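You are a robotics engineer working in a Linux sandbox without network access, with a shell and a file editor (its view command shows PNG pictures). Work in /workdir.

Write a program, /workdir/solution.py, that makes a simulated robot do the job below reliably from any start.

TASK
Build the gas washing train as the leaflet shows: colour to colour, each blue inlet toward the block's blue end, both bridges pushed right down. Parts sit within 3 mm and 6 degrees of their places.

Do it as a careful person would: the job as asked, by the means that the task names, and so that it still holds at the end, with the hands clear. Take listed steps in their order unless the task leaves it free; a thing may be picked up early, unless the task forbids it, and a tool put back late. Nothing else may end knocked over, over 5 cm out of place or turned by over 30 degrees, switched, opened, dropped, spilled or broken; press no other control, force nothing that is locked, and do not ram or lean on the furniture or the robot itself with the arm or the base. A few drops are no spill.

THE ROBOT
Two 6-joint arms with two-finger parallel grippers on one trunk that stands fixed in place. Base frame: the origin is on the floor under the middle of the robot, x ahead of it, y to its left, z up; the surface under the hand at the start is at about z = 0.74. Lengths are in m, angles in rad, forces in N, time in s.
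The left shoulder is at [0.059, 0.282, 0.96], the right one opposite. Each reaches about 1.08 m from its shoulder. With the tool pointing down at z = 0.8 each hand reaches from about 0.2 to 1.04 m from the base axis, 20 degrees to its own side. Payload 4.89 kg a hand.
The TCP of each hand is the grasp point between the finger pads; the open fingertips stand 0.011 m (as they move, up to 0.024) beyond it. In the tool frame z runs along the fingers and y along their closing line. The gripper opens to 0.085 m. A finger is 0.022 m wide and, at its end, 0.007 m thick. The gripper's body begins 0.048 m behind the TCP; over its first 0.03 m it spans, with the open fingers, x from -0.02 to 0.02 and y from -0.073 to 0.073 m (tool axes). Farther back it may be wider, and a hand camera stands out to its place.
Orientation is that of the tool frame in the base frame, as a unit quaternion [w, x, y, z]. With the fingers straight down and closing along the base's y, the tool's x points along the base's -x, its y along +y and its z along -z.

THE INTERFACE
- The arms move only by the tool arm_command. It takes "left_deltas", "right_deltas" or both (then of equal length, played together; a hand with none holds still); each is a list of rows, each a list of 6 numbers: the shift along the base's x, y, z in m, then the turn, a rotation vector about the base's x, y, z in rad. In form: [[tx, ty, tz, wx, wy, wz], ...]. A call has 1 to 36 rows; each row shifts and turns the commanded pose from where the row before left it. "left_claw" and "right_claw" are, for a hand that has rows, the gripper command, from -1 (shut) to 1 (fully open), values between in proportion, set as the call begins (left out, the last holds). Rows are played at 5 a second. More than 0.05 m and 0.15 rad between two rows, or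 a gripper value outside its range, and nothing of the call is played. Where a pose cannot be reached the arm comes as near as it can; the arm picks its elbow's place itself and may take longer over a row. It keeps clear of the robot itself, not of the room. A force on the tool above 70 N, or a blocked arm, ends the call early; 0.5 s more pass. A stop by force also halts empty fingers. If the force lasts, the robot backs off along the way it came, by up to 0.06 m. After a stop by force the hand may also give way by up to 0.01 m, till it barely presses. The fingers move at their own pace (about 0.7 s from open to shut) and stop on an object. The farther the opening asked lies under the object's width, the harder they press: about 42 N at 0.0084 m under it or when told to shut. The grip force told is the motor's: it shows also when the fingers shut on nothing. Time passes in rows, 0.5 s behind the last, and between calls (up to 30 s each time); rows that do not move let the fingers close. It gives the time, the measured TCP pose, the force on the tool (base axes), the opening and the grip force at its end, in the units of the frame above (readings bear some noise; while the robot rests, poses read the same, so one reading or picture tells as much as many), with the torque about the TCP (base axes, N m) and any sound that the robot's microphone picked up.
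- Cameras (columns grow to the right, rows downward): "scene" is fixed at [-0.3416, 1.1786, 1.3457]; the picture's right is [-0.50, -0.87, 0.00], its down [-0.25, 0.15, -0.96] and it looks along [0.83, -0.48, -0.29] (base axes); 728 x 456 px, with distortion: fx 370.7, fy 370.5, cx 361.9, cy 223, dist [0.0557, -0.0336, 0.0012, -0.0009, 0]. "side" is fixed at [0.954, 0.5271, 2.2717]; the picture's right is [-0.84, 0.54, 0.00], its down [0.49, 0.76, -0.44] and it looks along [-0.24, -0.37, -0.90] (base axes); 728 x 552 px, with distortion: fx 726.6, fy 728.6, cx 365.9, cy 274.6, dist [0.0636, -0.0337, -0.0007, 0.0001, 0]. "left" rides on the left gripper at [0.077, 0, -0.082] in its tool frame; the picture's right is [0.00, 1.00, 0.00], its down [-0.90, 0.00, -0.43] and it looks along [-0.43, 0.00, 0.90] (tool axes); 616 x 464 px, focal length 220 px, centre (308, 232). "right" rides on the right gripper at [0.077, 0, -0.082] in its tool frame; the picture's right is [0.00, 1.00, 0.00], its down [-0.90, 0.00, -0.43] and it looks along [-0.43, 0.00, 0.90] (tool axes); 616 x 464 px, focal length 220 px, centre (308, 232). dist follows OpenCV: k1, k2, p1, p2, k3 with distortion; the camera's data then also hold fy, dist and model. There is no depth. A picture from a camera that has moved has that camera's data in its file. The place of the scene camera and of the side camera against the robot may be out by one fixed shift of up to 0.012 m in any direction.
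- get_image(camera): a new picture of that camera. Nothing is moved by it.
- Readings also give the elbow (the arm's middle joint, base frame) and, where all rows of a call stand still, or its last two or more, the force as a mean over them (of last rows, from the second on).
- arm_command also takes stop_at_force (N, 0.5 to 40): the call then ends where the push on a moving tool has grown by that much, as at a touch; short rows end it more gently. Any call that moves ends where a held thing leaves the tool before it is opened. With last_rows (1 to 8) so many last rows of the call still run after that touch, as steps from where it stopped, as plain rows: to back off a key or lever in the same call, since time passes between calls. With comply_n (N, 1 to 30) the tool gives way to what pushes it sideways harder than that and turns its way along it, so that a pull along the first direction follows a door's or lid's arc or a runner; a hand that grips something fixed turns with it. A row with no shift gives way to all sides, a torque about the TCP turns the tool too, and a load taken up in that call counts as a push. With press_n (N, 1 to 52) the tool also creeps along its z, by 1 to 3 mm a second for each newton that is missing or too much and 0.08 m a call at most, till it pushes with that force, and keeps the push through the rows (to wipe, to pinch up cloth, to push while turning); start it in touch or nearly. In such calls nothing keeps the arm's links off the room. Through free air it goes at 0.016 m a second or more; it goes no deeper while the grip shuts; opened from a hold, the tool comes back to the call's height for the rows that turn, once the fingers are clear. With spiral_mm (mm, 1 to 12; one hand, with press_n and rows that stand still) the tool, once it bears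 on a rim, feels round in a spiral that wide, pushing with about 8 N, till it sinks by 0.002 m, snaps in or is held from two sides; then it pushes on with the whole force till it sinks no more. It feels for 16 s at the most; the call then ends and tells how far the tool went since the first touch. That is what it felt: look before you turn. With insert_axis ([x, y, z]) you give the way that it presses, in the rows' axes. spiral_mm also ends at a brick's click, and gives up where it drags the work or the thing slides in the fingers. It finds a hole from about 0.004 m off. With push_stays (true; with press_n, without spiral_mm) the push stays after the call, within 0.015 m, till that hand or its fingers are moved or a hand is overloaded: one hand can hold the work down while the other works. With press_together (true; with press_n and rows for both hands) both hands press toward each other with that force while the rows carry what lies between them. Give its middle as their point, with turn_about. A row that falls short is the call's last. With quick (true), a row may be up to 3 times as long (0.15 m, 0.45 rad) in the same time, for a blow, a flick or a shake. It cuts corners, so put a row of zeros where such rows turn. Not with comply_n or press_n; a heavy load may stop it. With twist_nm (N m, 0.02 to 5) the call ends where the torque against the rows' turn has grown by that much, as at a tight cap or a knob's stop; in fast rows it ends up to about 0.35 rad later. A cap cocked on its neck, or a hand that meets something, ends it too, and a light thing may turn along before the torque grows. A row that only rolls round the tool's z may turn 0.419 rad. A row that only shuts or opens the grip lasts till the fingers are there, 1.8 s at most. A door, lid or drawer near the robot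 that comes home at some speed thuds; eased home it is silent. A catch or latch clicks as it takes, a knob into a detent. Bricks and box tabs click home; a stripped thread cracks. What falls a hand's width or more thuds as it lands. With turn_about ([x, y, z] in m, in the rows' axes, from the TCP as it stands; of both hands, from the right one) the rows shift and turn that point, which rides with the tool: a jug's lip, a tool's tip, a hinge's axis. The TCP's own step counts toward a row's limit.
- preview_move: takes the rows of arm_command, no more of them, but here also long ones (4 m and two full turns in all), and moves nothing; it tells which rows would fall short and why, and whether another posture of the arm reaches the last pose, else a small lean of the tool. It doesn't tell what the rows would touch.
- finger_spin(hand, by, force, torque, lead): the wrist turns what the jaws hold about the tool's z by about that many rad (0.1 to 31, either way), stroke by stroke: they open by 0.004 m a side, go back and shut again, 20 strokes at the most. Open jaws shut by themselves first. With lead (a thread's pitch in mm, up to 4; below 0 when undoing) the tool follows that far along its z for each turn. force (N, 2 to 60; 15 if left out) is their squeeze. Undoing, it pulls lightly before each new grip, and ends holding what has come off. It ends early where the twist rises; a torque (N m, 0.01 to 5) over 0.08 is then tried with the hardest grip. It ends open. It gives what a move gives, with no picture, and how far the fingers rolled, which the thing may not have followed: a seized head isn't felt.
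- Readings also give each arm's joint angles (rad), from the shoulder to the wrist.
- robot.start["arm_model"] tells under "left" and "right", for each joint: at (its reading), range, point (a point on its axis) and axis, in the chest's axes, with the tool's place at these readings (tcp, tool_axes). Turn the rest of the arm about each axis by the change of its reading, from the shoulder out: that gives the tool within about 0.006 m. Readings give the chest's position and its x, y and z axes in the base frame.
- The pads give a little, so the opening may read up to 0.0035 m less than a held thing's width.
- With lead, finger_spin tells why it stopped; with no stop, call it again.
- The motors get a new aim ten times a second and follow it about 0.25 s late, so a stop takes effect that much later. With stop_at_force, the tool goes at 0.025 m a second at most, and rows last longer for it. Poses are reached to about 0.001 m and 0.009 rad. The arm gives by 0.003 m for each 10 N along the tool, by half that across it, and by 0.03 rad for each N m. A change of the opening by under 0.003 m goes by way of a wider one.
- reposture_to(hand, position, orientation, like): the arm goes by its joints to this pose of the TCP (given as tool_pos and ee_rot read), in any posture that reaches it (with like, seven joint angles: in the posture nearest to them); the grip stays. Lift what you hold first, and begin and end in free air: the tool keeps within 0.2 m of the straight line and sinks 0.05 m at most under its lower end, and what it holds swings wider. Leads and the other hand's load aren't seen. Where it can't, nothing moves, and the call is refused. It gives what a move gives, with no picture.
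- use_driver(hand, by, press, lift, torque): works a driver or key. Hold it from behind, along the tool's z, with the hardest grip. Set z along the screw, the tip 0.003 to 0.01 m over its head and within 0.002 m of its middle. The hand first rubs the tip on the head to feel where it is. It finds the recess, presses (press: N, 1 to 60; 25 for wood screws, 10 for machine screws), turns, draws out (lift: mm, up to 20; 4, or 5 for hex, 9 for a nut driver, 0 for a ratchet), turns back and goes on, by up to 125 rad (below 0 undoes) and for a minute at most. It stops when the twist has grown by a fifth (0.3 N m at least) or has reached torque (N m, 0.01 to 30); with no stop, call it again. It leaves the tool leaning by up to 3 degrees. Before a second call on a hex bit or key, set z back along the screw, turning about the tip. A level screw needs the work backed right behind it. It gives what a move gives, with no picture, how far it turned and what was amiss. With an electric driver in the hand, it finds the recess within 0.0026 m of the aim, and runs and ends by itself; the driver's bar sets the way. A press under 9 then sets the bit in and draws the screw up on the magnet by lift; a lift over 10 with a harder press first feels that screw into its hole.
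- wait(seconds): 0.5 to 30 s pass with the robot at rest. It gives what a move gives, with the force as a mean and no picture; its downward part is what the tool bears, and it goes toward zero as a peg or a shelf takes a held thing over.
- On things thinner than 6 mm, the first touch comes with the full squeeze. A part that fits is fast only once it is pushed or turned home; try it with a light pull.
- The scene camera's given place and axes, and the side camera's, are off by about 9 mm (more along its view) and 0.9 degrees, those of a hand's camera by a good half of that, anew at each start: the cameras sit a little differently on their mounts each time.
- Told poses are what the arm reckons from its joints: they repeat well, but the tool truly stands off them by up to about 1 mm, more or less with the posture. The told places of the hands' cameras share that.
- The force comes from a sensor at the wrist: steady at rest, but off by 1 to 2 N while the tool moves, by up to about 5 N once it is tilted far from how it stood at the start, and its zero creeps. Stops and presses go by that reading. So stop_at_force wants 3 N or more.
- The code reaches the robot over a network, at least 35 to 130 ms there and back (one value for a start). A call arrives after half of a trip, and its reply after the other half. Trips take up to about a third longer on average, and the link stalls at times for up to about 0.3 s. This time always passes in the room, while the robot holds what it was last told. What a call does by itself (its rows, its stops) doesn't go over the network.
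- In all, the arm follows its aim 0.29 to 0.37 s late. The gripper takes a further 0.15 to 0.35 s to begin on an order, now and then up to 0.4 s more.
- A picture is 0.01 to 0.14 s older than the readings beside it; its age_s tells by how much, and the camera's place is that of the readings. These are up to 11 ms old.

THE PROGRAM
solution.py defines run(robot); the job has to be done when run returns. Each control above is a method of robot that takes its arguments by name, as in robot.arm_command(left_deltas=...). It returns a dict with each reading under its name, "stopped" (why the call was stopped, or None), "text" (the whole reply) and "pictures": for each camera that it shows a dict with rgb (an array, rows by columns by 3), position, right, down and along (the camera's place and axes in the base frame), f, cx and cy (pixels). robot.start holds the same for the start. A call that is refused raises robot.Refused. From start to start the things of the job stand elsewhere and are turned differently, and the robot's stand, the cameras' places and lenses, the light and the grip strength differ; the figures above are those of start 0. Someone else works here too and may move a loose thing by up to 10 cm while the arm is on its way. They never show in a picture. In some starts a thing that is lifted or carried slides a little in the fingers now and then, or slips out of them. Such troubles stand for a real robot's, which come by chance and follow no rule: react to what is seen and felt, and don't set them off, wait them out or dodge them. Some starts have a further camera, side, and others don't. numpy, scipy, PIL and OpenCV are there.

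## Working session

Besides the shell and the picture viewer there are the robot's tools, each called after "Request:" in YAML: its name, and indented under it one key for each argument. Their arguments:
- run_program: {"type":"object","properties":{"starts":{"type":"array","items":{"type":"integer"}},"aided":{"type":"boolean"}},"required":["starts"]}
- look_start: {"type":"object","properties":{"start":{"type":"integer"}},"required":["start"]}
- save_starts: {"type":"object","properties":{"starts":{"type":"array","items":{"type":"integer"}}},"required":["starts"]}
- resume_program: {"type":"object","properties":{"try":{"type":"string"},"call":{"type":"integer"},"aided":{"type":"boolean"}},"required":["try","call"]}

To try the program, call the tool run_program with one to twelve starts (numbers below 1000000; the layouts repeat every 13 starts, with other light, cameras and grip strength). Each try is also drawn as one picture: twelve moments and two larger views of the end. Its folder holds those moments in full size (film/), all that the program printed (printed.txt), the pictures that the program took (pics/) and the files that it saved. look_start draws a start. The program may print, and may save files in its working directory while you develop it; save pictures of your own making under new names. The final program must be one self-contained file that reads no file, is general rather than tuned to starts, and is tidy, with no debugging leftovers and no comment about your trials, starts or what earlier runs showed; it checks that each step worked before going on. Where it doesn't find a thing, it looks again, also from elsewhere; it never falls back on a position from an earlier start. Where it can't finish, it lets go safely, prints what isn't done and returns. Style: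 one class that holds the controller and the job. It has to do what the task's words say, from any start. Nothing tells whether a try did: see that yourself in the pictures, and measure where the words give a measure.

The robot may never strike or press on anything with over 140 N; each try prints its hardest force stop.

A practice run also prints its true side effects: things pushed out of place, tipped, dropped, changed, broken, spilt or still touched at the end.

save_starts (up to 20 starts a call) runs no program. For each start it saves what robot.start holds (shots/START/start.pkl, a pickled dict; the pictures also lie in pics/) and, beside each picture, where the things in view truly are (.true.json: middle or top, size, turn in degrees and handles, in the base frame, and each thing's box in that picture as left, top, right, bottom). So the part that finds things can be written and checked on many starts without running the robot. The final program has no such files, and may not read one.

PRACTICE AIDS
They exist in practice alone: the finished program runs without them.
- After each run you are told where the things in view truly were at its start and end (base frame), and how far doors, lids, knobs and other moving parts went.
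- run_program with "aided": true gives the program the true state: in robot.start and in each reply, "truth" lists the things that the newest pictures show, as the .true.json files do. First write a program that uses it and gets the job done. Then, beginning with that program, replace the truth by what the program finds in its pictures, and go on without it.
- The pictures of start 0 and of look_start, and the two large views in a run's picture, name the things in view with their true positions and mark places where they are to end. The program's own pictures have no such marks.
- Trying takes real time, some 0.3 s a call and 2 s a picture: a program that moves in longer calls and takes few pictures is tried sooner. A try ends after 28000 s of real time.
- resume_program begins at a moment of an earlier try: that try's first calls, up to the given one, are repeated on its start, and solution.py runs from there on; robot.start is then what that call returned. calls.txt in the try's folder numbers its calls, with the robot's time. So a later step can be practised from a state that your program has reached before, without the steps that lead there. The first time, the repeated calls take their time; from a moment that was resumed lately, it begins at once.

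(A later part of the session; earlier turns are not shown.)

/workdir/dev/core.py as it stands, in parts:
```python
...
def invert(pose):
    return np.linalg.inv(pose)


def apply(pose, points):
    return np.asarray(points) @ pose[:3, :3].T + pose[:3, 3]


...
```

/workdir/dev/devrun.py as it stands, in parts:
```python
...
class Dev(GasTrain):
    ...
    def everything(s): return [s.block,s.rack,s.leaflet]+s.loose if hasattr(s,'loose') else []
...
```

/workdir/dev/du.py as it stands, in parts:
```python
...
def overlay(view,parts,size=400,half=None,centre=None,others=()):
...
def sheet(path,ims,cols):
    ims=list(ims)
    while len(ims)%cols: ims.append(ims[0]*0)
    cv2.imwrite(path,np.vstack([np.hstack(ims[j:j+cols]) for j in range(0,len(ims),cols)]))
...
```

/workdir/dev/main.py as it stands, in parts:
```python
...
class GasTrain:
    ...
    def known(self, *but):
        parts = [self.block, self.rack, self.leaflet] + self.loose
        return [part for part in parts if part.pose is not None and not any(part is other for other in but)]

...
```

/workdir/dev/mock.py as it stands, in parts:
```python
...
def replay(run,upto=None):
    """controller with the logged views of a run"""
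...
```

```bash
cd /workdir; cut -c1-210 runs/008_start7/notes.txt | head -210
```

```text
[1 p2 t0] standing <block [ 415.8 -567.1  737.5] yaw 85.0 tilt 0.2 sup 0.97/276>
[12 p7 t26] calibrated <block [ 419.5 -570.   740. ] yaw 84.4 tilt 0.0 sup 0.97/1380> [ 0.  0.  0. -0. -0.  0.] 5
[12 p7 t26] standing <rack [ 595.7 -458.5  739.8] yaw -90.2 tilt 0.0 sup 0.83/982>
[20 p11 t41] standing <rack [ 595.6 -458.   739.7] yaw -90.2 tilt 0.0 sup 0.82/2003>
[20 p11 t41] standing <leaflet [ 610. -659.  740.] yaw 52.0 tilt 0.0 sup 0.00/0>
[20 p11 t41] found <red bottle [ 473.7 -765.2  740. ] yaw -0.0 tilt 0.0 sup 0.90/225>
[20 p11 t41] found <yellow bottle [ 418.4 -395.1  739.8] yaw 0.0 tilt 0.0 sup 0.62/162>
[20 p11 t41] found <green bottle [ 329.1 -390.1  739.6] yaw 0.0 tilt 0.0 sup 0.91/185>
[20 p11 t41] found <red head [ 651.5 -424.1  840.5] yaw -90.1 tilt 0.2 sup 0.87/559>
[20 p11 t41] found <yellow head [ 760.4 -520.9  756.9] yaw -167.1 tilt 84.9 sup 0.87/645>
[20 p11 t41] found <green head [ 595.7 -423.8  840.5] yaw -90.4 tilt 0.1 sup 0.87/558>
[20 p11 t41] found <bridge [ 523.5 -481.5  753.6] yaw -28.7 tilt 0.5 sup 0.89/246>
[20 p11 t41] found <bridge [ 660.1 -495.   753.1] yaw -154.4 tilt 0.9 sup 0.87/247>
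[24 p13 t61] inspect <red bottle [ 474.6 -766.5  739.9] yaw -0.0 tilt 0.0 sup 1.00/52>
[24 p13 t61] PLAN <red bottle [ 474.6 -766.5  739.9] yaw -0.0 tilt 0.0 sup 0.00/0> right True 0.4282 lean 0 1.49e-08
[26 p14 t69] hover <red bottle [ 474.6 -766.5  739.9] yaw -0.0 tilt 0.0 sup 0.00/0> <red bottle [ 474.7 -766.5  739.9] yaw 0.0 tilt 0.0 sup 1.00/12>
[27 p14 t73]   move 16 {'stop_at_force': 6} [0.4744, -0.7664, 0.8194] F [-0.5, 0.1, -0.5] w 0.0572  
[28 p14 t74]   move 1 {} [0.4744, -0.7664, 0.8195] F [-0.5, 0.4, -0.4] w 0.0412  
[29 p14 t76]   move 8 {'stop_at_force': 12} [0.474, -0.7663, 0.8525] F [0.3, -0.4, -1.6] w 0.0412  
[30 p15 t76] gauge <red bottle [ 474.8 -766.4  773. ] yaw -0.3 tilt 0.0 sup 0.92/24> firm [ 0.2 -0.1 -0.   0.1  0.1  0. ] 
        slipped <red bottle [ 475.1 -766.2  772.9] yaw -0.3 tilt 0.3 sup 1.00/24> [ 0.5  0.1 -0.1  4.1 -2.6 -0. ]
[33 p16 t88] gauge <red bottle [ 412.9 -646.1  784.3] yaw -80.3 tilt 0.2 sup 1.00/24> firm [-0.2 -0.  -0.  -0.  -0.2 -0. ] 
        slipped <red bottle [ 413.1 -646.2  784.4] yaw -80.3 tilt 0.4 sup 1.00/24> [ 0.1 -0.2  0.  -1.6 -4.1 -0. ]
[33 p16 t88]    host <block [ 419.5 -569.6  740. ] yaw 84.4 tilt 0.0 sup 0.99/93> [-0.   0.4  0.  -0.  -0.  -0.2]
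[33 p16 t88]    error [-0.7  0.9  0.2 -1.2  2.7 -4.4]
[34 p16 t89]   move 2 {'stop_at_force': 6} [0.4127, -0.6455, 0.8644] F [0.4, -0.3, -1.5] w 0.0412  
[35 p17 t89] gauge <red bottle [ 412.4 -645.6  784.8] yaw -80.3 tilt 0.2 sup 1.00/24> firm [-0.1 -0.  -0.   0.1 -0.1  0. ] 
        slipped <red bottle [ 412.6 -645.5  784.9] yaw -80.3 tilt 0.3 sup 1.00/24> [ 0.   0.1  0.   1.7 -2.2  0. ]
[35 p17 t89]    host <block [ 419.5 -569.4  740. ] yaw 84.4 tilt 0.0 sup 0.98/94> [-0.   0.1 -0.  -0.   0.  -0.2]
[35 p17 t89]    error [-0.3  0.5 -0.3 -1.3  2.7 -4.5]
[36 p17 t90]   move 2 {'stop_at_force': 6} [0.4121, -0.6444, 0.8644] F [-0.3, -0.5, -1.7] w 0.0412  
[37 p18 t90] gauge <red bottle [ 411.3 -645.1  784.5] yaw -80.8 tilt 0.3 sup 1.00/24> firm [-0.1  0.  -0.   0.2 -0.1 -0. ] 
        slipped <red bottle [ 411.3 -644.8  784.4] yaw -80.8 tilt 0.3 sup 0.96/24> [-0.   0.3 -0.   4.1 -0.9 -0. ]
[37 p18 t90]    host <block [ 419.5 -569.5  740. ] yaw 84.4 tilt 0.0 sup 0.98/95> [ 0.  -0.1 -0.  -0.   0.  -0.9]
[37 p18 t90]    error [ 0.8 -0.   0.   2.4 -5.5  3.3]
[38 p18 t92]   move 2 {'stop_at_force': 6} [0.4124, -0.6455, 0.8641] F [0.0, -0.8, -1.1] w 0.0412  
[39 p19 t92] gauge <red bottle [ 412.5 -645.6  784.4] yaw -80.8 tilt 0.2 sup 0.96/24> firm [-0.  -0.  -0.   0.1 -0.   0. ] 
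        slipped <red bottle [ 412.5 -645.5  784.3] yaw -80.8 tilt 0.3 sup 0.96/24> [-0.   0.1 -0.1  1.  -0.5  0. ]
[39 p19 t92]    host <block [ 419.6 -569.5  740. ] yaw 84.4 tilt 0.0 sup 0.96/94> [ 0.1  0.1 -0.  -0.   0.   1.1]
[39 p19 t92]    error [-0.3  0.5  0.1 -2.1  3.   4.5]
[40 p19 t93]   move 2 {'stop_at_force': 6} [0.4128, -0.6441, 0.8645] F [0.5, -0.2, -1.6] w 0.0412  
[42 p19 t102]   move 40 {'stop_at_force': 5} [0.4123, -0.6446, 0.8286] F [0.3, -0.4, -0.7] w 0.0412 stopped in row 4 (right hand): the force on the tool changed by as much as was asked; the commanded pose now l
[42 p19 t102]    left -0.01545
[43 p20 t102] gauge <red bottle [ 411.8 -645.1  749. ] yaw -80.3 tilt 0.3 sup 1.00/24> firm [-0.  -0.   0.  -0.2 -0.1  0. ] 
        slipped <red bottle [ 412.  -645.4  749.1] yaw -80.3 tilt 0.4 sup 1.00/24> [ 0.1 -0.4  0.1 -5.1 -2.3  0. ]
[43 p20 t102]    seen 0.5592
[45 p20 t108]   move 16 {'stop_at_force': 6} [0.4125, -0.6449, 0.9034] F [0.2, 0.0, -1.6] w 0.0516  
[49 p22 t114] inspect <red bottle [ 412.1 -645.2  749.1] yaw -80.3 tilt 0.3 sup 0.89/56>
[49 p22 t114] RESULT <red bottle [ 412.1 -645.2  749.1] yaw -80.3 tilt 0.3 sup 0.00/0> [0.2 0.6 4.9 0. ]
[53 p24 t121] inspect <yellow bottle [ 417.9 -395.   739.7] yaw 0.0 tilt 0.0 sup 0.91/56>
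[53 p24 t121] PLAN <yellow bottle [ 417.9 -395.   739.7] yaw 0.0 tilt 0.0 sup 0.00/0> right True 0.4282 lean 0 0
[56 p25 t133] hover <yellow bottle [ 417.9 -395.   739.7] yaw 0.0 tilt 0.0 sup 0.00/0> <yellow bottle [ 417.9 -395.   739.6] yaw 0.0 tilt 0.0 sup 1.00/12>
[57 p25 t138]   move 18 {'stop_at_force': 6} [0.4174, -0.395, 0.8198] F [-0.3, -0.1, -1.3] w 0.0576  
[58 p25 t140]   move 1 {} [0.4173, -0.395, 0.8199] F [-0.6, -0.2, -1.1] w 0.0412  
[59 p25 t142]   move 8 {'stop_at_force': 12} [0.4173, -0.3952, 0.8528] F [0.8, -0.2, -1.8] w 0.0412  
[60 p26 t142] gauge <yellow bottle [ 418.  -395.4  773.3] yaw -0.2 tilt 0.1 sup 0.75/24> firm [ 0.2 -0.  -0.1 -0.   0.3 -0. ] 
        slipped <yellow bottle [ 418.1 -395.3  773.1] yaw -0.2 tilt 0.1 sup 1.00/24> [ 0.3  0.  -0.2  3.2  2.9  0. ]
[62 p27 t149] gauge <yellow bottle [ 420.5 -568.6  784.6] yaw 144.6 tilt 0.2 sup 0.96/24> firm [ 0.1  0.1 -0.  -0.1  0.  -0. ] 
        slipped <yellow bottle [ 420.2 -568.7  784.7] yaw 144.6 tilt 0.3 sup 0.96/24> [-0.2  0.1  0.1 -2.1  2.4 -0. ]
[62 p27 t149]    host <block [ 420.  -569.6  740. ] yaw 84.4 tilt 0.0 sup 1.00/168> [ 0.5 -0.1 -0.  -0.   0.  -0.6]
[62 p27 t149]    error [-0.4 -1.  -0.1  3.6  1.6 -3.5]
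[63 p27 t150]   move 2 {'stop_at_force': 6} [0.4199, -0.5705, 0.8638] F [0.9, -0.3, -2.2] w 0.0412  
[64 p28 t150] gauge <yellow bottle [ 419.9 -569.5  784.2] yaw 144.6 tilt 0.3 sup 0.96/24> firm [ 0.1  0.1  0.  -0.1  0.1  0. ] 
        slipped <yellow bottle [ 419.8 -569.5  784.3] yaw 144.6 tilt 0.3 sup 0.96/24> [-0.1  0.   0.1 -2.1  2.   0. ]
[64 p28 t150]    host <block [ 420.3 -569.6  740. ] yaw 84.4 tilt 0.0 sup 0.99/166> [ 0.3 -0.  -0.  -0.   0.   0.2]
[64 p28 t150]    error [ 0.4 -0.2  0.3 -4.6 -2.5 -3.4]
[65 p28 t152]   move 2 {'stop_at_force': 6} [0.4198, -0.5704, 0.8648] F [-0.2, 0.2, -1.7] w 0.0412  
[66 p29 t152] gauge <yellow bottle [ 420.5 -570.1  785. ] yaw 144.1 tilt 0.2 sup 0.96/24> firm [ 0.1  0.1  0.  -0.   0.2 -0. ] 
        slipped <yellow bottle [ 420.2 -570.1  785.1] yaw 144.1 tilt 0.2 sup 0.96/24> [-0.2  0.1  0.1 -0.2  4.1 -0. ]
[66 p29 t152]    host <block [ 420.5 -569.7  740. ] yaw 84.4 tilt 0.0 sup 0.99/166> [ 0.2 -0.1 -0.  -0.   0.   0.2]
[66 p29 t152]    error [ 0.   0.4 -0.6  3.5  1.6  5.5]
[67 p29 t153]   move 2 {'stop_at_force': 6} [0.4198, -0.5704, 0.8646] F [0.4, 0.4, -1.3] w 0.0412  
[68 p30 t153] gauge <yellow bottle [ 420.5 -570.1  784.7] yaw 144.6 tilt 0.2 sup 0.96/24> firm [ 0.   0.1 -0.  -0.   0.1 -0. ] 
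        slipped <yellow bottle [ 420.1 -570.   784.9] yaw 144.6 tilt 0.2 sup 0.96/24> [-0.3  0.1  0.2  0.4  3.8 -0. ]
[68 p30 t153]    host <block [ 420.5 -569.8  739.9] yaw 84.4 tilt 0.0 sup 0.99/165> [ 0.  -0.1 -0.  -0.   0.   0.1]
[68 p30 t153]    error [ 0.1  0.3 -0.2  3.2  1.2 -3.3]
[70 p30 t157]   move 41 {'stop_at_force': 5} [0.4202, -0.5704, 0.8499] F [0.9, -0.4, -0.8] w 0.0412 stopped in row 18 (right hand): the force on the tool changed by as much as was asked; the commanded pose now 
[70 p30 t157]    left 21.55
[71 p31 t157] gauge <yellow bottle [ 420.7 -569.9  769.8] yaw 144.6 tilt 0.2 sup 0.96/24> firm [ 0.   0.1  0.   0.1  0.2 -0. ] 
        slipped <yellow bottle [ 420.3 -569.6  770. ] yaw 144.6 tilt 0.3 sup 0.96/24> [-0.5  0.4  0.1  4.6  6.  -0. ]
[71 p31 t157]    seen 21.38
[72 p31 t159]   move 5 {'stop_at_force': 25} [0.4202, -0.5706, 0.8641] F [0.2, 0.0, -1.1] w 0.0412  
[73 p32 t159] gauge <yellow bottle [ 420.6 -569.4  784.2] yaw 144.6 tilt 0.3 sup 0.96/24> firm [-0.   0.   0.   0.   0.2  0. ] 
        slipped <yellow bottle [ 420.2 -569.3  784.2] yaw 144.6 tilt 0.5 sup 0.96/24> [-0.4  0.2  0.   1.7  5.1  0. ]
[73 p32 t159]    host <block [ 420.4 -569.8  739.9] yaw 84.4 tilt 0.0 sup 0.97/165> [-0.1  0.  -0.  -0.  -0.   0.2]
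[73 p32 t159]    error [-0.   0.8  0.2 -4.1 -2.2 -3.2]
[74 p32 t160]   move 2 {'stop_at_force': 6} [0.4197, -0.5694, 0.865] F [-0.4, 0.2, -1.1] w 0.0412  
[75 p33 t160] gauge <yellow bottle [ 420.4 -569.2  785.2] yaw 144.6 tilt 0.2 sup 0.96/24> firm [-0.   0.  -0.   0.1  0.2 -0. ] 
        slipped <yellow bottle [ 420.  -569.   785.3] yaw 144.6 tilt 0.2 sup 0.96/24> [-0.4  0.2  0.1  2.5  5.4 -0. ]
[75 p33 t160]    host <block [ 420.4 -569.8  739.9] yaw 84.4 tilt 0.0 sup 0.99/166> [-0.  -0.  -0.  -0.   0.  -0.1]
[75 p33 t160]    error [ 0.1  0.6 -0.8  3.9  1.6 -3.1]
[76 p33 t161]   move 2 {'stop_at_force': 6} [0.4211, -0.5689, 0.8634] F [-0.3, -0.1, -1.6] w 0.0412  
[77 p34 t161] gauge <yellow bottle [ 421.  -567.9  783.6] yaw 144.2 tilt 0.2 sup 0.96/24> firm [ 0.  -0.   0.   0.1  0.2  0. ] 
        slipped <yellow bottle [ 420.8 -567.8  783.7] yaw 144.2 tilt 0.3 sup 0.96/24> [-0.2  0.1  0.1  1.3  3.4  0. ]
[77 p34 t161]    host <block [ 420.3 -569.7  739.9] yaw 84.5 tilt 0.0 sup 0.98/165> [-0.1  0.1 -0.  -0.  -0.   0.4]
[77 p34 t161]    error [-0.6 -0.6  0.8 -2.  -1.9  4.5]
[78 p34 t163]   move 2 {'stop_at_force': 6} [0.4199, -0.5695, 0.8645] F [0.5, -0.8, -1.3] w 0.0412  
[79 p35 t163] gauge <yellow bottle [ 420.4 -569.2  784.7] yaw 144.7 tilt 0.3 sup 0.96/24> firm [-0.   0.   0.   0.   0.2 -0. ] 
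        slipped <yellow bottle [ 420.1 -569.   784.7] yaw 144.7 tilt 0.2 sup 0.96/24> [-0.3  0.1  0.   1.9  4.7 -0. ]
[79 p35 t163]    host <block [ 420.3 -569.8  739.9] yaw 84.5 tilt 0.0 sup 0.99/166> [ 0.  -0.1 -0.  -0.   0.   0.7]
[79 p35 t163]    error [ 0.1  0.6 -0.3  5.4  2.1 -3.7]
[80 p35 t164]   move 2 {'stop_at_force': 6} [0.4199, -0.5695, 0.864] F [0.2, -0.6, -1.5] w 0.0412  
[82 p35 t173]   move 41 {'stop_at_force': 5} [0.4201, -0.5696, 0.8288] F [0.2, -0.5, 0.3] w 0.0412 stopped in row 4 (right hand): the force on the tool changed by as much as was asked; the commanded pose now li
[82 p35 t173]    left 1.144
[83 p36 t173] gauge <yellow bottle [ 420.3 -568.6  748.9] yaw 144.1 tilt 0.2 sup 0.96/24> firm [-0.  -0.  -0.   0.2  0.  -0. ] 
        slipped <yellow bottle [ 420.2 -568.4  748.9] yaw 144.1 tilt 0.5 sup 0.96/24> [-0.1  0.2 -0.   4.   1.5 -0. ]
[83 p36 t173]    seen 0.5609
[85 p36 t179]   move 17 {'stop_at_force': 6} [0.4202, -0.5697, 0.9038] F [-0.6, -0.3, -1.1] w 0.0516  
[89 p38 t184] inspect <yellow bottle [ 420.  -568.7  748.9] yaw 144.1 tilt 0.2 sup 0.82/56>
[89 p38 t184] RESULT <yellow bottle [ 420.  -568.7  748.9] yaw 144.1 tilt 0.2 sup 0.00/0> [1.1 0.5 4.3 0. ]
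[93 p40 t192] inspect <green bottle [ 328.2 -390.3  739.6] yaw 0.0 tilt 0.0 sup 0.96/56>
[93 p40 t192] PLAN <green bottle [ 328.2 -390.3  739.6] yaw 0.0 tilt 0.0 sup 0.00/0> right True 0.4282 lean 0 2.581e-08
[95 p41 t200] hover <green bottle [ 328.2 -390.3  739.6] yaw 0.0 tilt 0.0 sup 0.00/0> <green bottle [ 328.2 -390.3  739.6] yaw -0.0 tilt 0.0 sup 1.00/12>
[96 p41 t205]   move 18 {'stop_at_force': 6} [0.3285, -0.3907, 0.8195] F [0.3, 0.3, 0.1] w 0.0576  
[97 p41 t207]   move 1 {} [0.3285, -0.3907, 0.8196] F [0.0, 0.3, -0.2] w 0.0408  
[98 p41 t209]   move 8 {'stop_at_force': 12} [0.328, -0.3907, 0.8526] F [-0.1, -0.2, -1.1] w 0.0408  
[99 p42 t209] gauge <green bottle [ 328.2 -390.5  773.2] yaw -0.0 tilt 0.3 sup 1.00/24> firm [ 0.  -0.2 -0.   0.2 -0.1 -0. ] 
        slipped <green bottle [ 329.1 -390.3  773.3] yaw -0.0 tilt 0.8 sup 1.00/25> [  0.9   0.1   0.    4.1 -11.4  -0.1]
[102 p43 t219] gauge <green bottle [ 428.  -494.   784.7] yaw -155.7 tilt 0.3 sup 0.96/24> firm [-0.1  0.1 -0.  -0.1 -0.1  0. ] 
        slipped <green bottle [ 427.9 -494.2  784.8] yaw -155.7 tilt 0.3 sup 0.96/24> [-0.2 -0.1  0.1 -2.8  0.1  0. ]
[102 p43 t219]    host <block [ 419.7 -569.5  739.9] yaw 84.4 tilt 0.0 sup 0.95/141> [-0.7  0.3 -0.   0.  -0.  -1.2]
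[102 p43 t219]    error [-0.9  0.1 -0.3 -1.2 -5.7  2.5]
[103 p43 t220]   move 2 {'stop_at_force': 6} [0.4269, -0.4937, 0.8641] F [0.0, -0.3, -1.9] w 0.0408  
[104 p44 t220] gauge <green bottle [ 427.1 -493.1  784.4] yaw -155.7 tilt 0.3 sup 0.96/24> firm [-0.   0.1  0.  -0.1 -0.  -0. ] 
        slipped <green bottle [ 427.1 -493.3  784.5] yaw -155.7 tilt 0.2 sup 0.96/24> [-0.1 -0.1  0.1 -2.1  0.2 -0. ]
[104 p44 t220]    host <block [ 419.5 -569.3  739.8] yaw 84.4 tilt 0.0 sup 0.96/141> [-0.2  0.2 -0.   0.  -0.  -0.2]
[104 p44 t220]    error [-0.3 -0.5 -0.1 -4.8  2.3  2.8]
[105 p44 t221]   move 2 {'stop_at_force': 6} [0.427, -0.4936, 0.8639] F [-0.4, -0.4, -1.6] w 0.0408  
[106 p45 t221] gauge <green bottle [ 426.9 -493.8  784.3] yaw -155.2 tilt 0.4 sup 0.96/24> firm [-0.   0.1  0.  -0.2  0.1 -0. ] 
        slipped <green bottle [ 426.7 -494.1  784.3] yaw -155.2 tilt 0.7 sup 0.96/24> [-0.3 -0.2  0.  -4.7  4.2 -0. ]
[106 p45 t221]    host <block [ 419.5 -569.2  739.8] yaw 84.4 tilt 0.0 sup 0.97/138> [ 0.   0.1 -0.   0.   0.   0.1]
[106 p45 t221]    error [-0.1  0.3  0.   6.9 -1.9 -6.1]
[108 p45 t230]   move 40 {'stop_at_force': 5} [0.4271, -0.494, 0.8289] F [0.6, 0.0, -0.3] w 0.0408 stopped in row 4 (right hand): the force on the tool changed by as much as was asked; the commanded pose now li
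[108 p45 t230]    left 0.9603
[109 p46 t230] gauge <green bottle [ 426.8 -494.   748.9] yaw -155.2 tilt 0.4 sup 0.88/24> firm [-0.   0.  -0.  -0.1  0.2 -0. ] 
        slipped <green bottle [ 426.4 -494.1  748.9] yaw -155.2 tilt 0.6 sup 0.88/25> [-0.4 -0.1  0.  -2.   5.8 -0. ]
[109 p46 t230]    seen 0.6161
[111 p46 t236]   move 17 {'stop_at_force': 6} [0.4268, -0.494, 0.9038] F [-0.5, 0.2, -1.5] w 0.052  
[115 p48 t242] inspect <green bottle [ 427.2 -494.4  748.9] yaw -155.2 tilt 0.4 sup 0.91/56>
[115 p48 t242] RESULT <green bottle [ 427.2 -494.4  748.9] yaw -155.2 tilt 0.4 sup 0.00/0> [0.9 0.6 6.7 0. ]
[119 p50 t249] inspect <red head [ 650.9 -423.2  840.3] yaw -90.3 tilt 0.1 sup 0.83/242>
[119 p50 t249] PLAN <red head [ 650.9 -423.2  840.3] yaw -90.3 tilt 0.1 sup 0.00/0> right True 1.492 lean 0.2085 0.2094
[121 p51 t253] hover <red head [ 650.9 -423.2  840.3] yaw -90.3 tilt 0.1 sup 0.00/0> <red head [ 651.6 -423.   840.3] yaw -90.3 tilt 0.1 sup 0.77/118>
[122 p51 t257]   move 16 {'stop_at_force': 6} [0.6536, -0.4268, 0.868] F [0.5, -0.3, -0.3] w 0.05  
[123 p51 t259]   move 1 {} [0.6536, -0.4268, 0.8681] F [0.2, -0.3, 2.5] w 0.0332  
[124 p51 t262]   move 13 {'stop_at_force': 12} [0.653, -0.4266, 0.9252] F [0.2, -0.8, -1.6] w 0.0332  
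[125 p52 t262] gauge <red head [ 651.7 -423.   897.6] yaw -90.4 tilt 0.2 sup 0.40/146> firm [ 0.2  0.6 -0.1 -2.3  1.2 -3.8] 
        slipped <red head [ 651.4 -422.9  897.3] yaw -92.9 tilt 0.7 sup 0.49/140> [ -0.1   0.7  -0.3  -3.4 -10.2 -47.9]
[127 p53 t270] gauge <red head [ 412.6 -645.1  912.4] yaw 84.2 tilt 0.3 sup 0.48/143> firm [-0.1  0.1  0.  -0.2  0.2  0.9] 
        slipped <red head [ 412.4 -644.8  912. ] yaw 84.7 tilt 0.2 sup 0.47/144> [-0.3  0.4 -0.4  2.1 -1.   8.1]
[127 p53 t270]    host <red bottle [ 412.1 -645.2  749.1] yaw -80.3 tilt 0.3 sup 0.00/0> [0. 0. 0. 0. 0. 0.]
[127 p53 t270]    error [-0.5  0.3 -0.1  4.8  0.5  3.2]
[128 p53 t272]   move 2 {'stop_at_force': 6} [0.4098, -0.6397, 0.9403] F [-0.5, -0.6, -1.0] w 0.0332  
[129 p54 t272] gauge <red head [ 411.9 -644.   912.4] yaw 84.3 tilt 0.3 sup 0.47/143> firm [-0.1  0.   0.  -0.4  0.3  1.5] 
        slipped <red head [ 411.9 -644.2  912.8] yaw 85.0 tilt 0.0 sup 0.49/145> [-0.  -0.2  0.4 -2.9 -4.3 14.1]
[129 p54 t272]    host <red bottle [ 412.1 -645.2  749.1] yaw -80.3 tilt 0.3 sup 0.00/0> [0. 0. 0. 0. 0. 0.]
[129 p54 t272]    error [ 0.3 -0.8 -0.1 -3.1 -4.5  2. ]
[130 p54 t273]   move 2 {'stop_at_force': 6} [0.41, -0.6407, 0.9401] F [0.1, -0.6, -1.7] w 0.0332  
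[131 p55 t273] gauge <red head [ 412.3 -645.   912.3] yaw 84.9 tilt 0.5 sup 0.49/143> firm [-0.   0.  -0.  -0.5  0.2  1. ] 
        slipped <red head [ 412.  -644.4  911. ] yaw 86.1 tilt 0.8 sup 0.50/137> [-0.3  0.5 -1.3  4.1 -5.6 22.1]
[131 p55 t273]    host <red bottle [ 412.1 -645.2  749.1] yaw -80.3 tilt 0.3 sup 0.00/0> [0. 0. 0. 0. 0. 0.]
[131 p55 t273]    error [-0.1  0.2  0.   1.9  7.8 -7.8]
[132 p55 t276]   move 8 {'stop_at_force': 5} [0.4097, -0.6409, 0.9092] F [0.6, 0.4, -0.4] w 0.0332  
[133 p56 t276] gauge <red head [ 412.2 -645.1  881.6] yaw 84.9 tilt 0.4 sup 0.53/142> firm [-0.  -0.  -0.  -0.3  0.2  0.9] 
        slipped <red head [ 412.3 -645.3  882.2] yaw 84.6 tilt 0.2 sup 0.54/141> [ 0.1 -0.2  0.6  0.9  4.9 -4.4]
[133 p56 t276]    host <red bottle [ 412.1 -645.2  749.1] yaw -80.3 tilt 0.3 sup 0.00/0> [0. 0. 0. 0. 0. 0.]
[133 p56 t276]    error [-0.1  0.3 -0.2  1.4  7.4 -8.8]
[134 p56 t283]   move 33 {'stop_at_force': 5} [0.41, -0.6411, 0.8826] F [-0.1, -0.8, -0.3] w 0.0332 stopped in row 31 (right hand): the force on the tool changed by as much as was asked; the commanded pose now 
[134 p56 t283]    left 1.638
[135 p57 t283] gauge <red head [ 412.4 -645.6  854.5] yaw 85.1 tilt 0.4 sup 0.52/143> firm [ 0.  -0.1 -0.  -0.5  0.   2.2] 
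        slipped <red head [ 412.6 -646.1  855.6] yaw 84.3 tilt 0.3 sup 0.51/142> [  0.2  -0.6   1.1  -3.1   9.7 -11.5]
[135 p57 t283]    seen 1.228
[137 p57 t288]   move 16 {'stop_at_force': 6} [0.4007, -0.6274, 0.9555] F [0.1, -0.6, -1.3] w 0.044  
[141 p59 t295] inspect <red head [ 412.2 -645.1  855.1] yaw 86.9 tilt 0.5 sup 0.77/251>
[141 p59 t295] RESULT <red head [ 412.2 -645.1  855.1] yaw 86.9 tilt 0.5 sup 0.00/0> [ 0.3  1.8  8.6 42.9]
[145 p61 t301] inspect <red head [ 412.2 -645.2  854.8] yaw 87.0 tilt 0.2 sup 0.79/250>
[147 p62 t303] hover <red head [ 412.2 -645.2  854.8] yaw 87.0 tilt 0.2 sup 0.00/0> <red head [ 412.1 -645.4  854.7] yaw 87.0 tilt 0.1 sup 0.76/136>
[148 p62 t307]   move 17 {'stop_at_force': 6} [0.4119, -0.6451, 0.8815] F [0.2, -0.1, -0.2] w 0.05  
[149 p62 t308]   move 1 {} [0.4119, -0.6451, 0.8816] F [0.6, 0.2, 0.7] w 0.0336  
[150 p62 t310]   move 3 {'stop_at_force': 25} [0.4121, -0.645, 0.8824] F [0.4, -0.1, -0.6] w 0.0336  
[151 p63 t310] gauge <red head [ 412.1 -645.4  856.5] yaw 86.7 tilt 0.3 sup 0.38/186> firm [-0.3 -0.3 -0.1  1.1 -2.2 -7.5] 
        slipped <red head [ 412.5 -644.7  855.5] yaw 87.0 tilt 1.2 sup 0.50/183> [ -0.    0.3  -1.1  22.7 -12.4  -3.5]
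[153 p64 t311] gauge <red head [ 412.2 -645.4  855.2] yaw 84.5 tilt 0.2 sup 0.52/183> firm [-0.1 -0.  -0.   0.6  0.2  1.8] 
        slipped <red head [ 412.2 -645.1  855. ] yaw 84.7 tilt 0.4 sup 0.48/184> [-0.1  0.3 -0.2  5.5  0.6  6.1]
[153 p64 t311]    host <red bottle [ 412.1 -645.4  749.1] yaw -80.3 tilt 0.3 sup 1.00/16> [-0.  -0.2 -0.   0.  -0.  -0. ]
[153 p64 t311]    error [-0.1  0.6 -0.4 -0.9  2.6 -0.6]
[154 p64 t312]   move 2 {'stop_at_force': 6} [0.412, -0.6443, 0.8819] F [0.3, -0.6, -0.6] w 0.0336  
[155 p65 t312] gauge <red head [ 411.9 -644.6  854.8] yaw 84.5 tilt 0.1 sup 0.52/183> firm [-0.  -0.   0.   0.4  0.1  1.4] 
        slipped <red head [ 411.8 -644.3  854.7] yaw 84.6 tilt 0.3 sup 0.50/183> [-0.1  0.2 -0.1  4.3  1.9  2. ]
[155 p65 t312]    host <red bottle [ 412.  -645.4  749.1] yaw -80.3 tilt 0.3 sup 1.00/16> [-0. -0. -0.  0. -0. -0.]
[155 p65 t312]    error [ 0.2 -0.2  0.  -1.4  2.2 -1.9]
[156 p65 t314]   move 6 {'stop_at_force': 5} [0.4124, -0.6442, 0.8819] F [-0.3, -0.4, -0.2] w 0.0336 stopped in row 5 (right hand): the force on the tool changed by as much as was asked; the commanded pose now 
[156 p65 t314]    left 1.497
[157 p66 t314] gauge <red head [ 412.2 -644.5  854.8] yaw 84.6 tilt 0.2 sup 0.50/185> firm [-0.   0.   0.   0.2  0.2  1.4] 
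        slipped <red head [ 412.1 -644.4  854.8] yaw 85.1 tilt 0.4 sup 0.51/184> [-0.1  0.2  0.   4.1 -0.6  9. ]
[157 p66 t314]    seen 1.477
[159 p66 t320]   move 17 {'stop_at_force': 6} [0.4138, -0.6428, 0.9565] F [0.3, -0.5, -1.6] w 0.0432  
[163 p68 t326] inspect <red head [ 411.9 -644.3  854.6] yaw 84.7 tilt 0.3 sup 0.85/253>
[163 p68 t326] RESULT <red head [ 411.9 -644.3  854.6] yaw 84.7 tilt 0.3 sup 0.00/0> [0.6 1.3 5.3 4.6]
[167 p70 t334] inspect <yellow head [ 761.  -519.5  757.3] yaw -167.1 tilt 84.2 sup 0.92/223>
[167 p70 t334] PLAN <yellow head [ 761.  -519.5  757.3] yaw -167.1 tilt 84.2 sup 0.00/0> right True 2.429 lean 0.2208 1.309
[169 p71 t342] hover <yellow head [ 761.  -519.5  757.3] yaw -167.1 tilt 84.2 sup 0.00/0> <yellow head [ 760.6 -519.6  757.1] yaw -167.2 tilt 84.2 sup 0.70/169>
[170 p71 t347]   move 17 {'stop_at_force': 6} [0.7604, -0.5305, 0.7734] F [0.7, 0.4, -2.0] w 0.0492  
[171 p71 t349]   move 1 {} [0.7604, -0.5305, 0.7736] F [1.0, 0.4, -1.9] w 0.0336  
[172 p71 t351]   move 8 {'stop_at_force': 12} [0.7604, -0.5311, 0.8073] F [1.0, 0.1, -2.2] w 0.0336  
[173 p72 t351] gauge <yellow head [ 760.7 -520.1  790.3] yaw -167.4 tilt 84.4 sup 0.64/188> firm [-0.5  0.  -0.1  0.9 -1.1 -2.1] 
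        slipped <yellow head [ 760.7 -519.8  790. ] yaw -167.3 tilt 85.1 sup 0.69/190> [ -0.5   0.4  -0.5  20.3 -32.8   1.8]
[176 p73 t361] gauge <yellow head [ 420.2 -569.   953.1] yaw 84.5 tilt 0.2 sup 0.68/187> firm [ 0.2 -0.1 -0.1  0.4 -0.7  1.6] 
        slipped <yellow head [ 420.6 -568.9  953. ] yaw 89.8 tilt 0.7 sup 0.79/189> [  0.6   0.1  -0.2  -4.8 -14.1  94.2]
[176 p73 t361]    host <yellow bottle [ 420.  -568.7  748.9] yaw 144.1 tilt 0.2 sup 0.00/0> [0. 0. 0. 0. 0. 0.]
```

View /workdir/runs/008_start7/film.png

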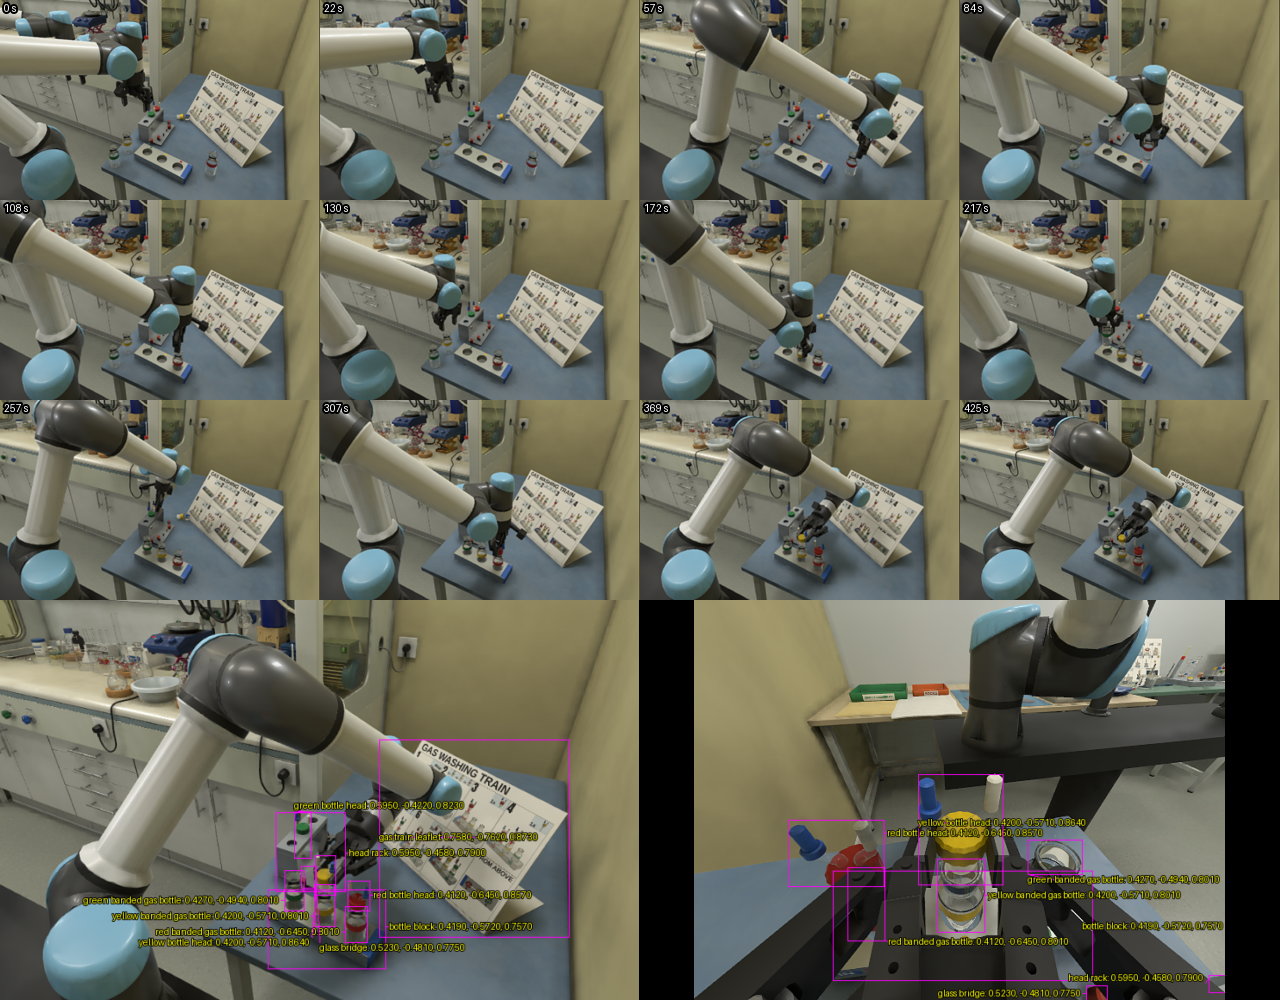

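```bash
cd /workdir; tail -n +211 runs/008_start7/notes.txt | grep -E "left|seen|stopped" | cut -c1-420 | head -12; python3 - <<'E'
import sys; sys.path.insert(0,'dev')
from mock import *
import du
j=replay('008_start7')
L=j.D['log']
def held(i):
    j2=j; 
    for p,q in zip(j.everything(),L[i]['poses']): p.pose=q
    v=j.all[i]; h=L[i]['held']
    part=j.everything()[h['part']]; part.pose=v.told@invert(CAMERA_MOUNT)@h['grip']
    return v,part
ims=[]
for i in (17,53,56,64,77,78):
    v,part=held(i)
    hosts=j.hosts(part)
    im=du.overlay(v,[part]+hosts,size=520,half=150,centre=apply(part.pose,[0,0,0.0 if part.kind=='head' else .04]),others=j.known(part,*hosts))
    ims.append(im)
du.sheet('v/o.png',ims,3)
E
```

```text
[185 p77 t376]   move 33 {'stop_at_force': 5} [0.4345, -0.573, 0.8695] F [0.5, -0.9, 2.4] w 0.0332 stopped in row 27 (right hand): the force on the tool changed by as much as was asked; the commanded pose now lies on the row's line, as far along as the tool got ["stopped in row 27 (right hand): the force on the tool changed by as much as was asked; the commanded pose now lies on the row's line, as far along as the to
[185 p77 t376]    left 4.398
[186 p78 t376]    seen 4.347
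[191 p80 t386]   move 33 {'stop_at_force': 5} [0.4346, -0.5719, 0.8696] F [0.0, -0.2, 2.4] w 0.0332 stopped in row 27 (right hand): the force on the tool changed by as much as was asked; the commanded pose now lies on the row's line, as far along as the tool got ["stopped in row 27 (right hand): the force on the tool changed by as much as was asked; the commanded pose now lies on the row's line, as far along as the t
[191 p80 t386]    left 4.373
[192 p81 t386]    seen 4.542
[197 p83 t396]   move 32 {'stop_at_force': 5} [0.4332, -0.5726, 0.8696] F [0.2, -0.3, 1.3] w 0.0332 stopped in row 27 (right hand): the force on the tool changed by as much as was asked; the commanded pose now lies on the row's line, as far along as the tool got ["stopped in row 27 (right hand): the force on the tool changed by as much as was asked; the commanded pose now lies on the row's line, as far along as the t
[197 p83 t396]    left 4.388
[198 p84 t396]    seen 4.341
[207 p88 t409]   move 33 {'stop_at_force': 5} [0.4344, -0.5741, 0.8696] F [-0.4, 0.1, 2.0] w 0.0332 stopped in row 26 (right hand): the force on the tool changed by as much as was asked; the commanded pose now lies on the row's line, as far along as the tool got ["stopped in row 26 (right hand): the force on the tool changed by as much as was asked; the commanded pose now lies on the row's line, as far along as the t
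[207 p88 t409]    left 4.805
[208 p89 t409]    seen 4.349
```

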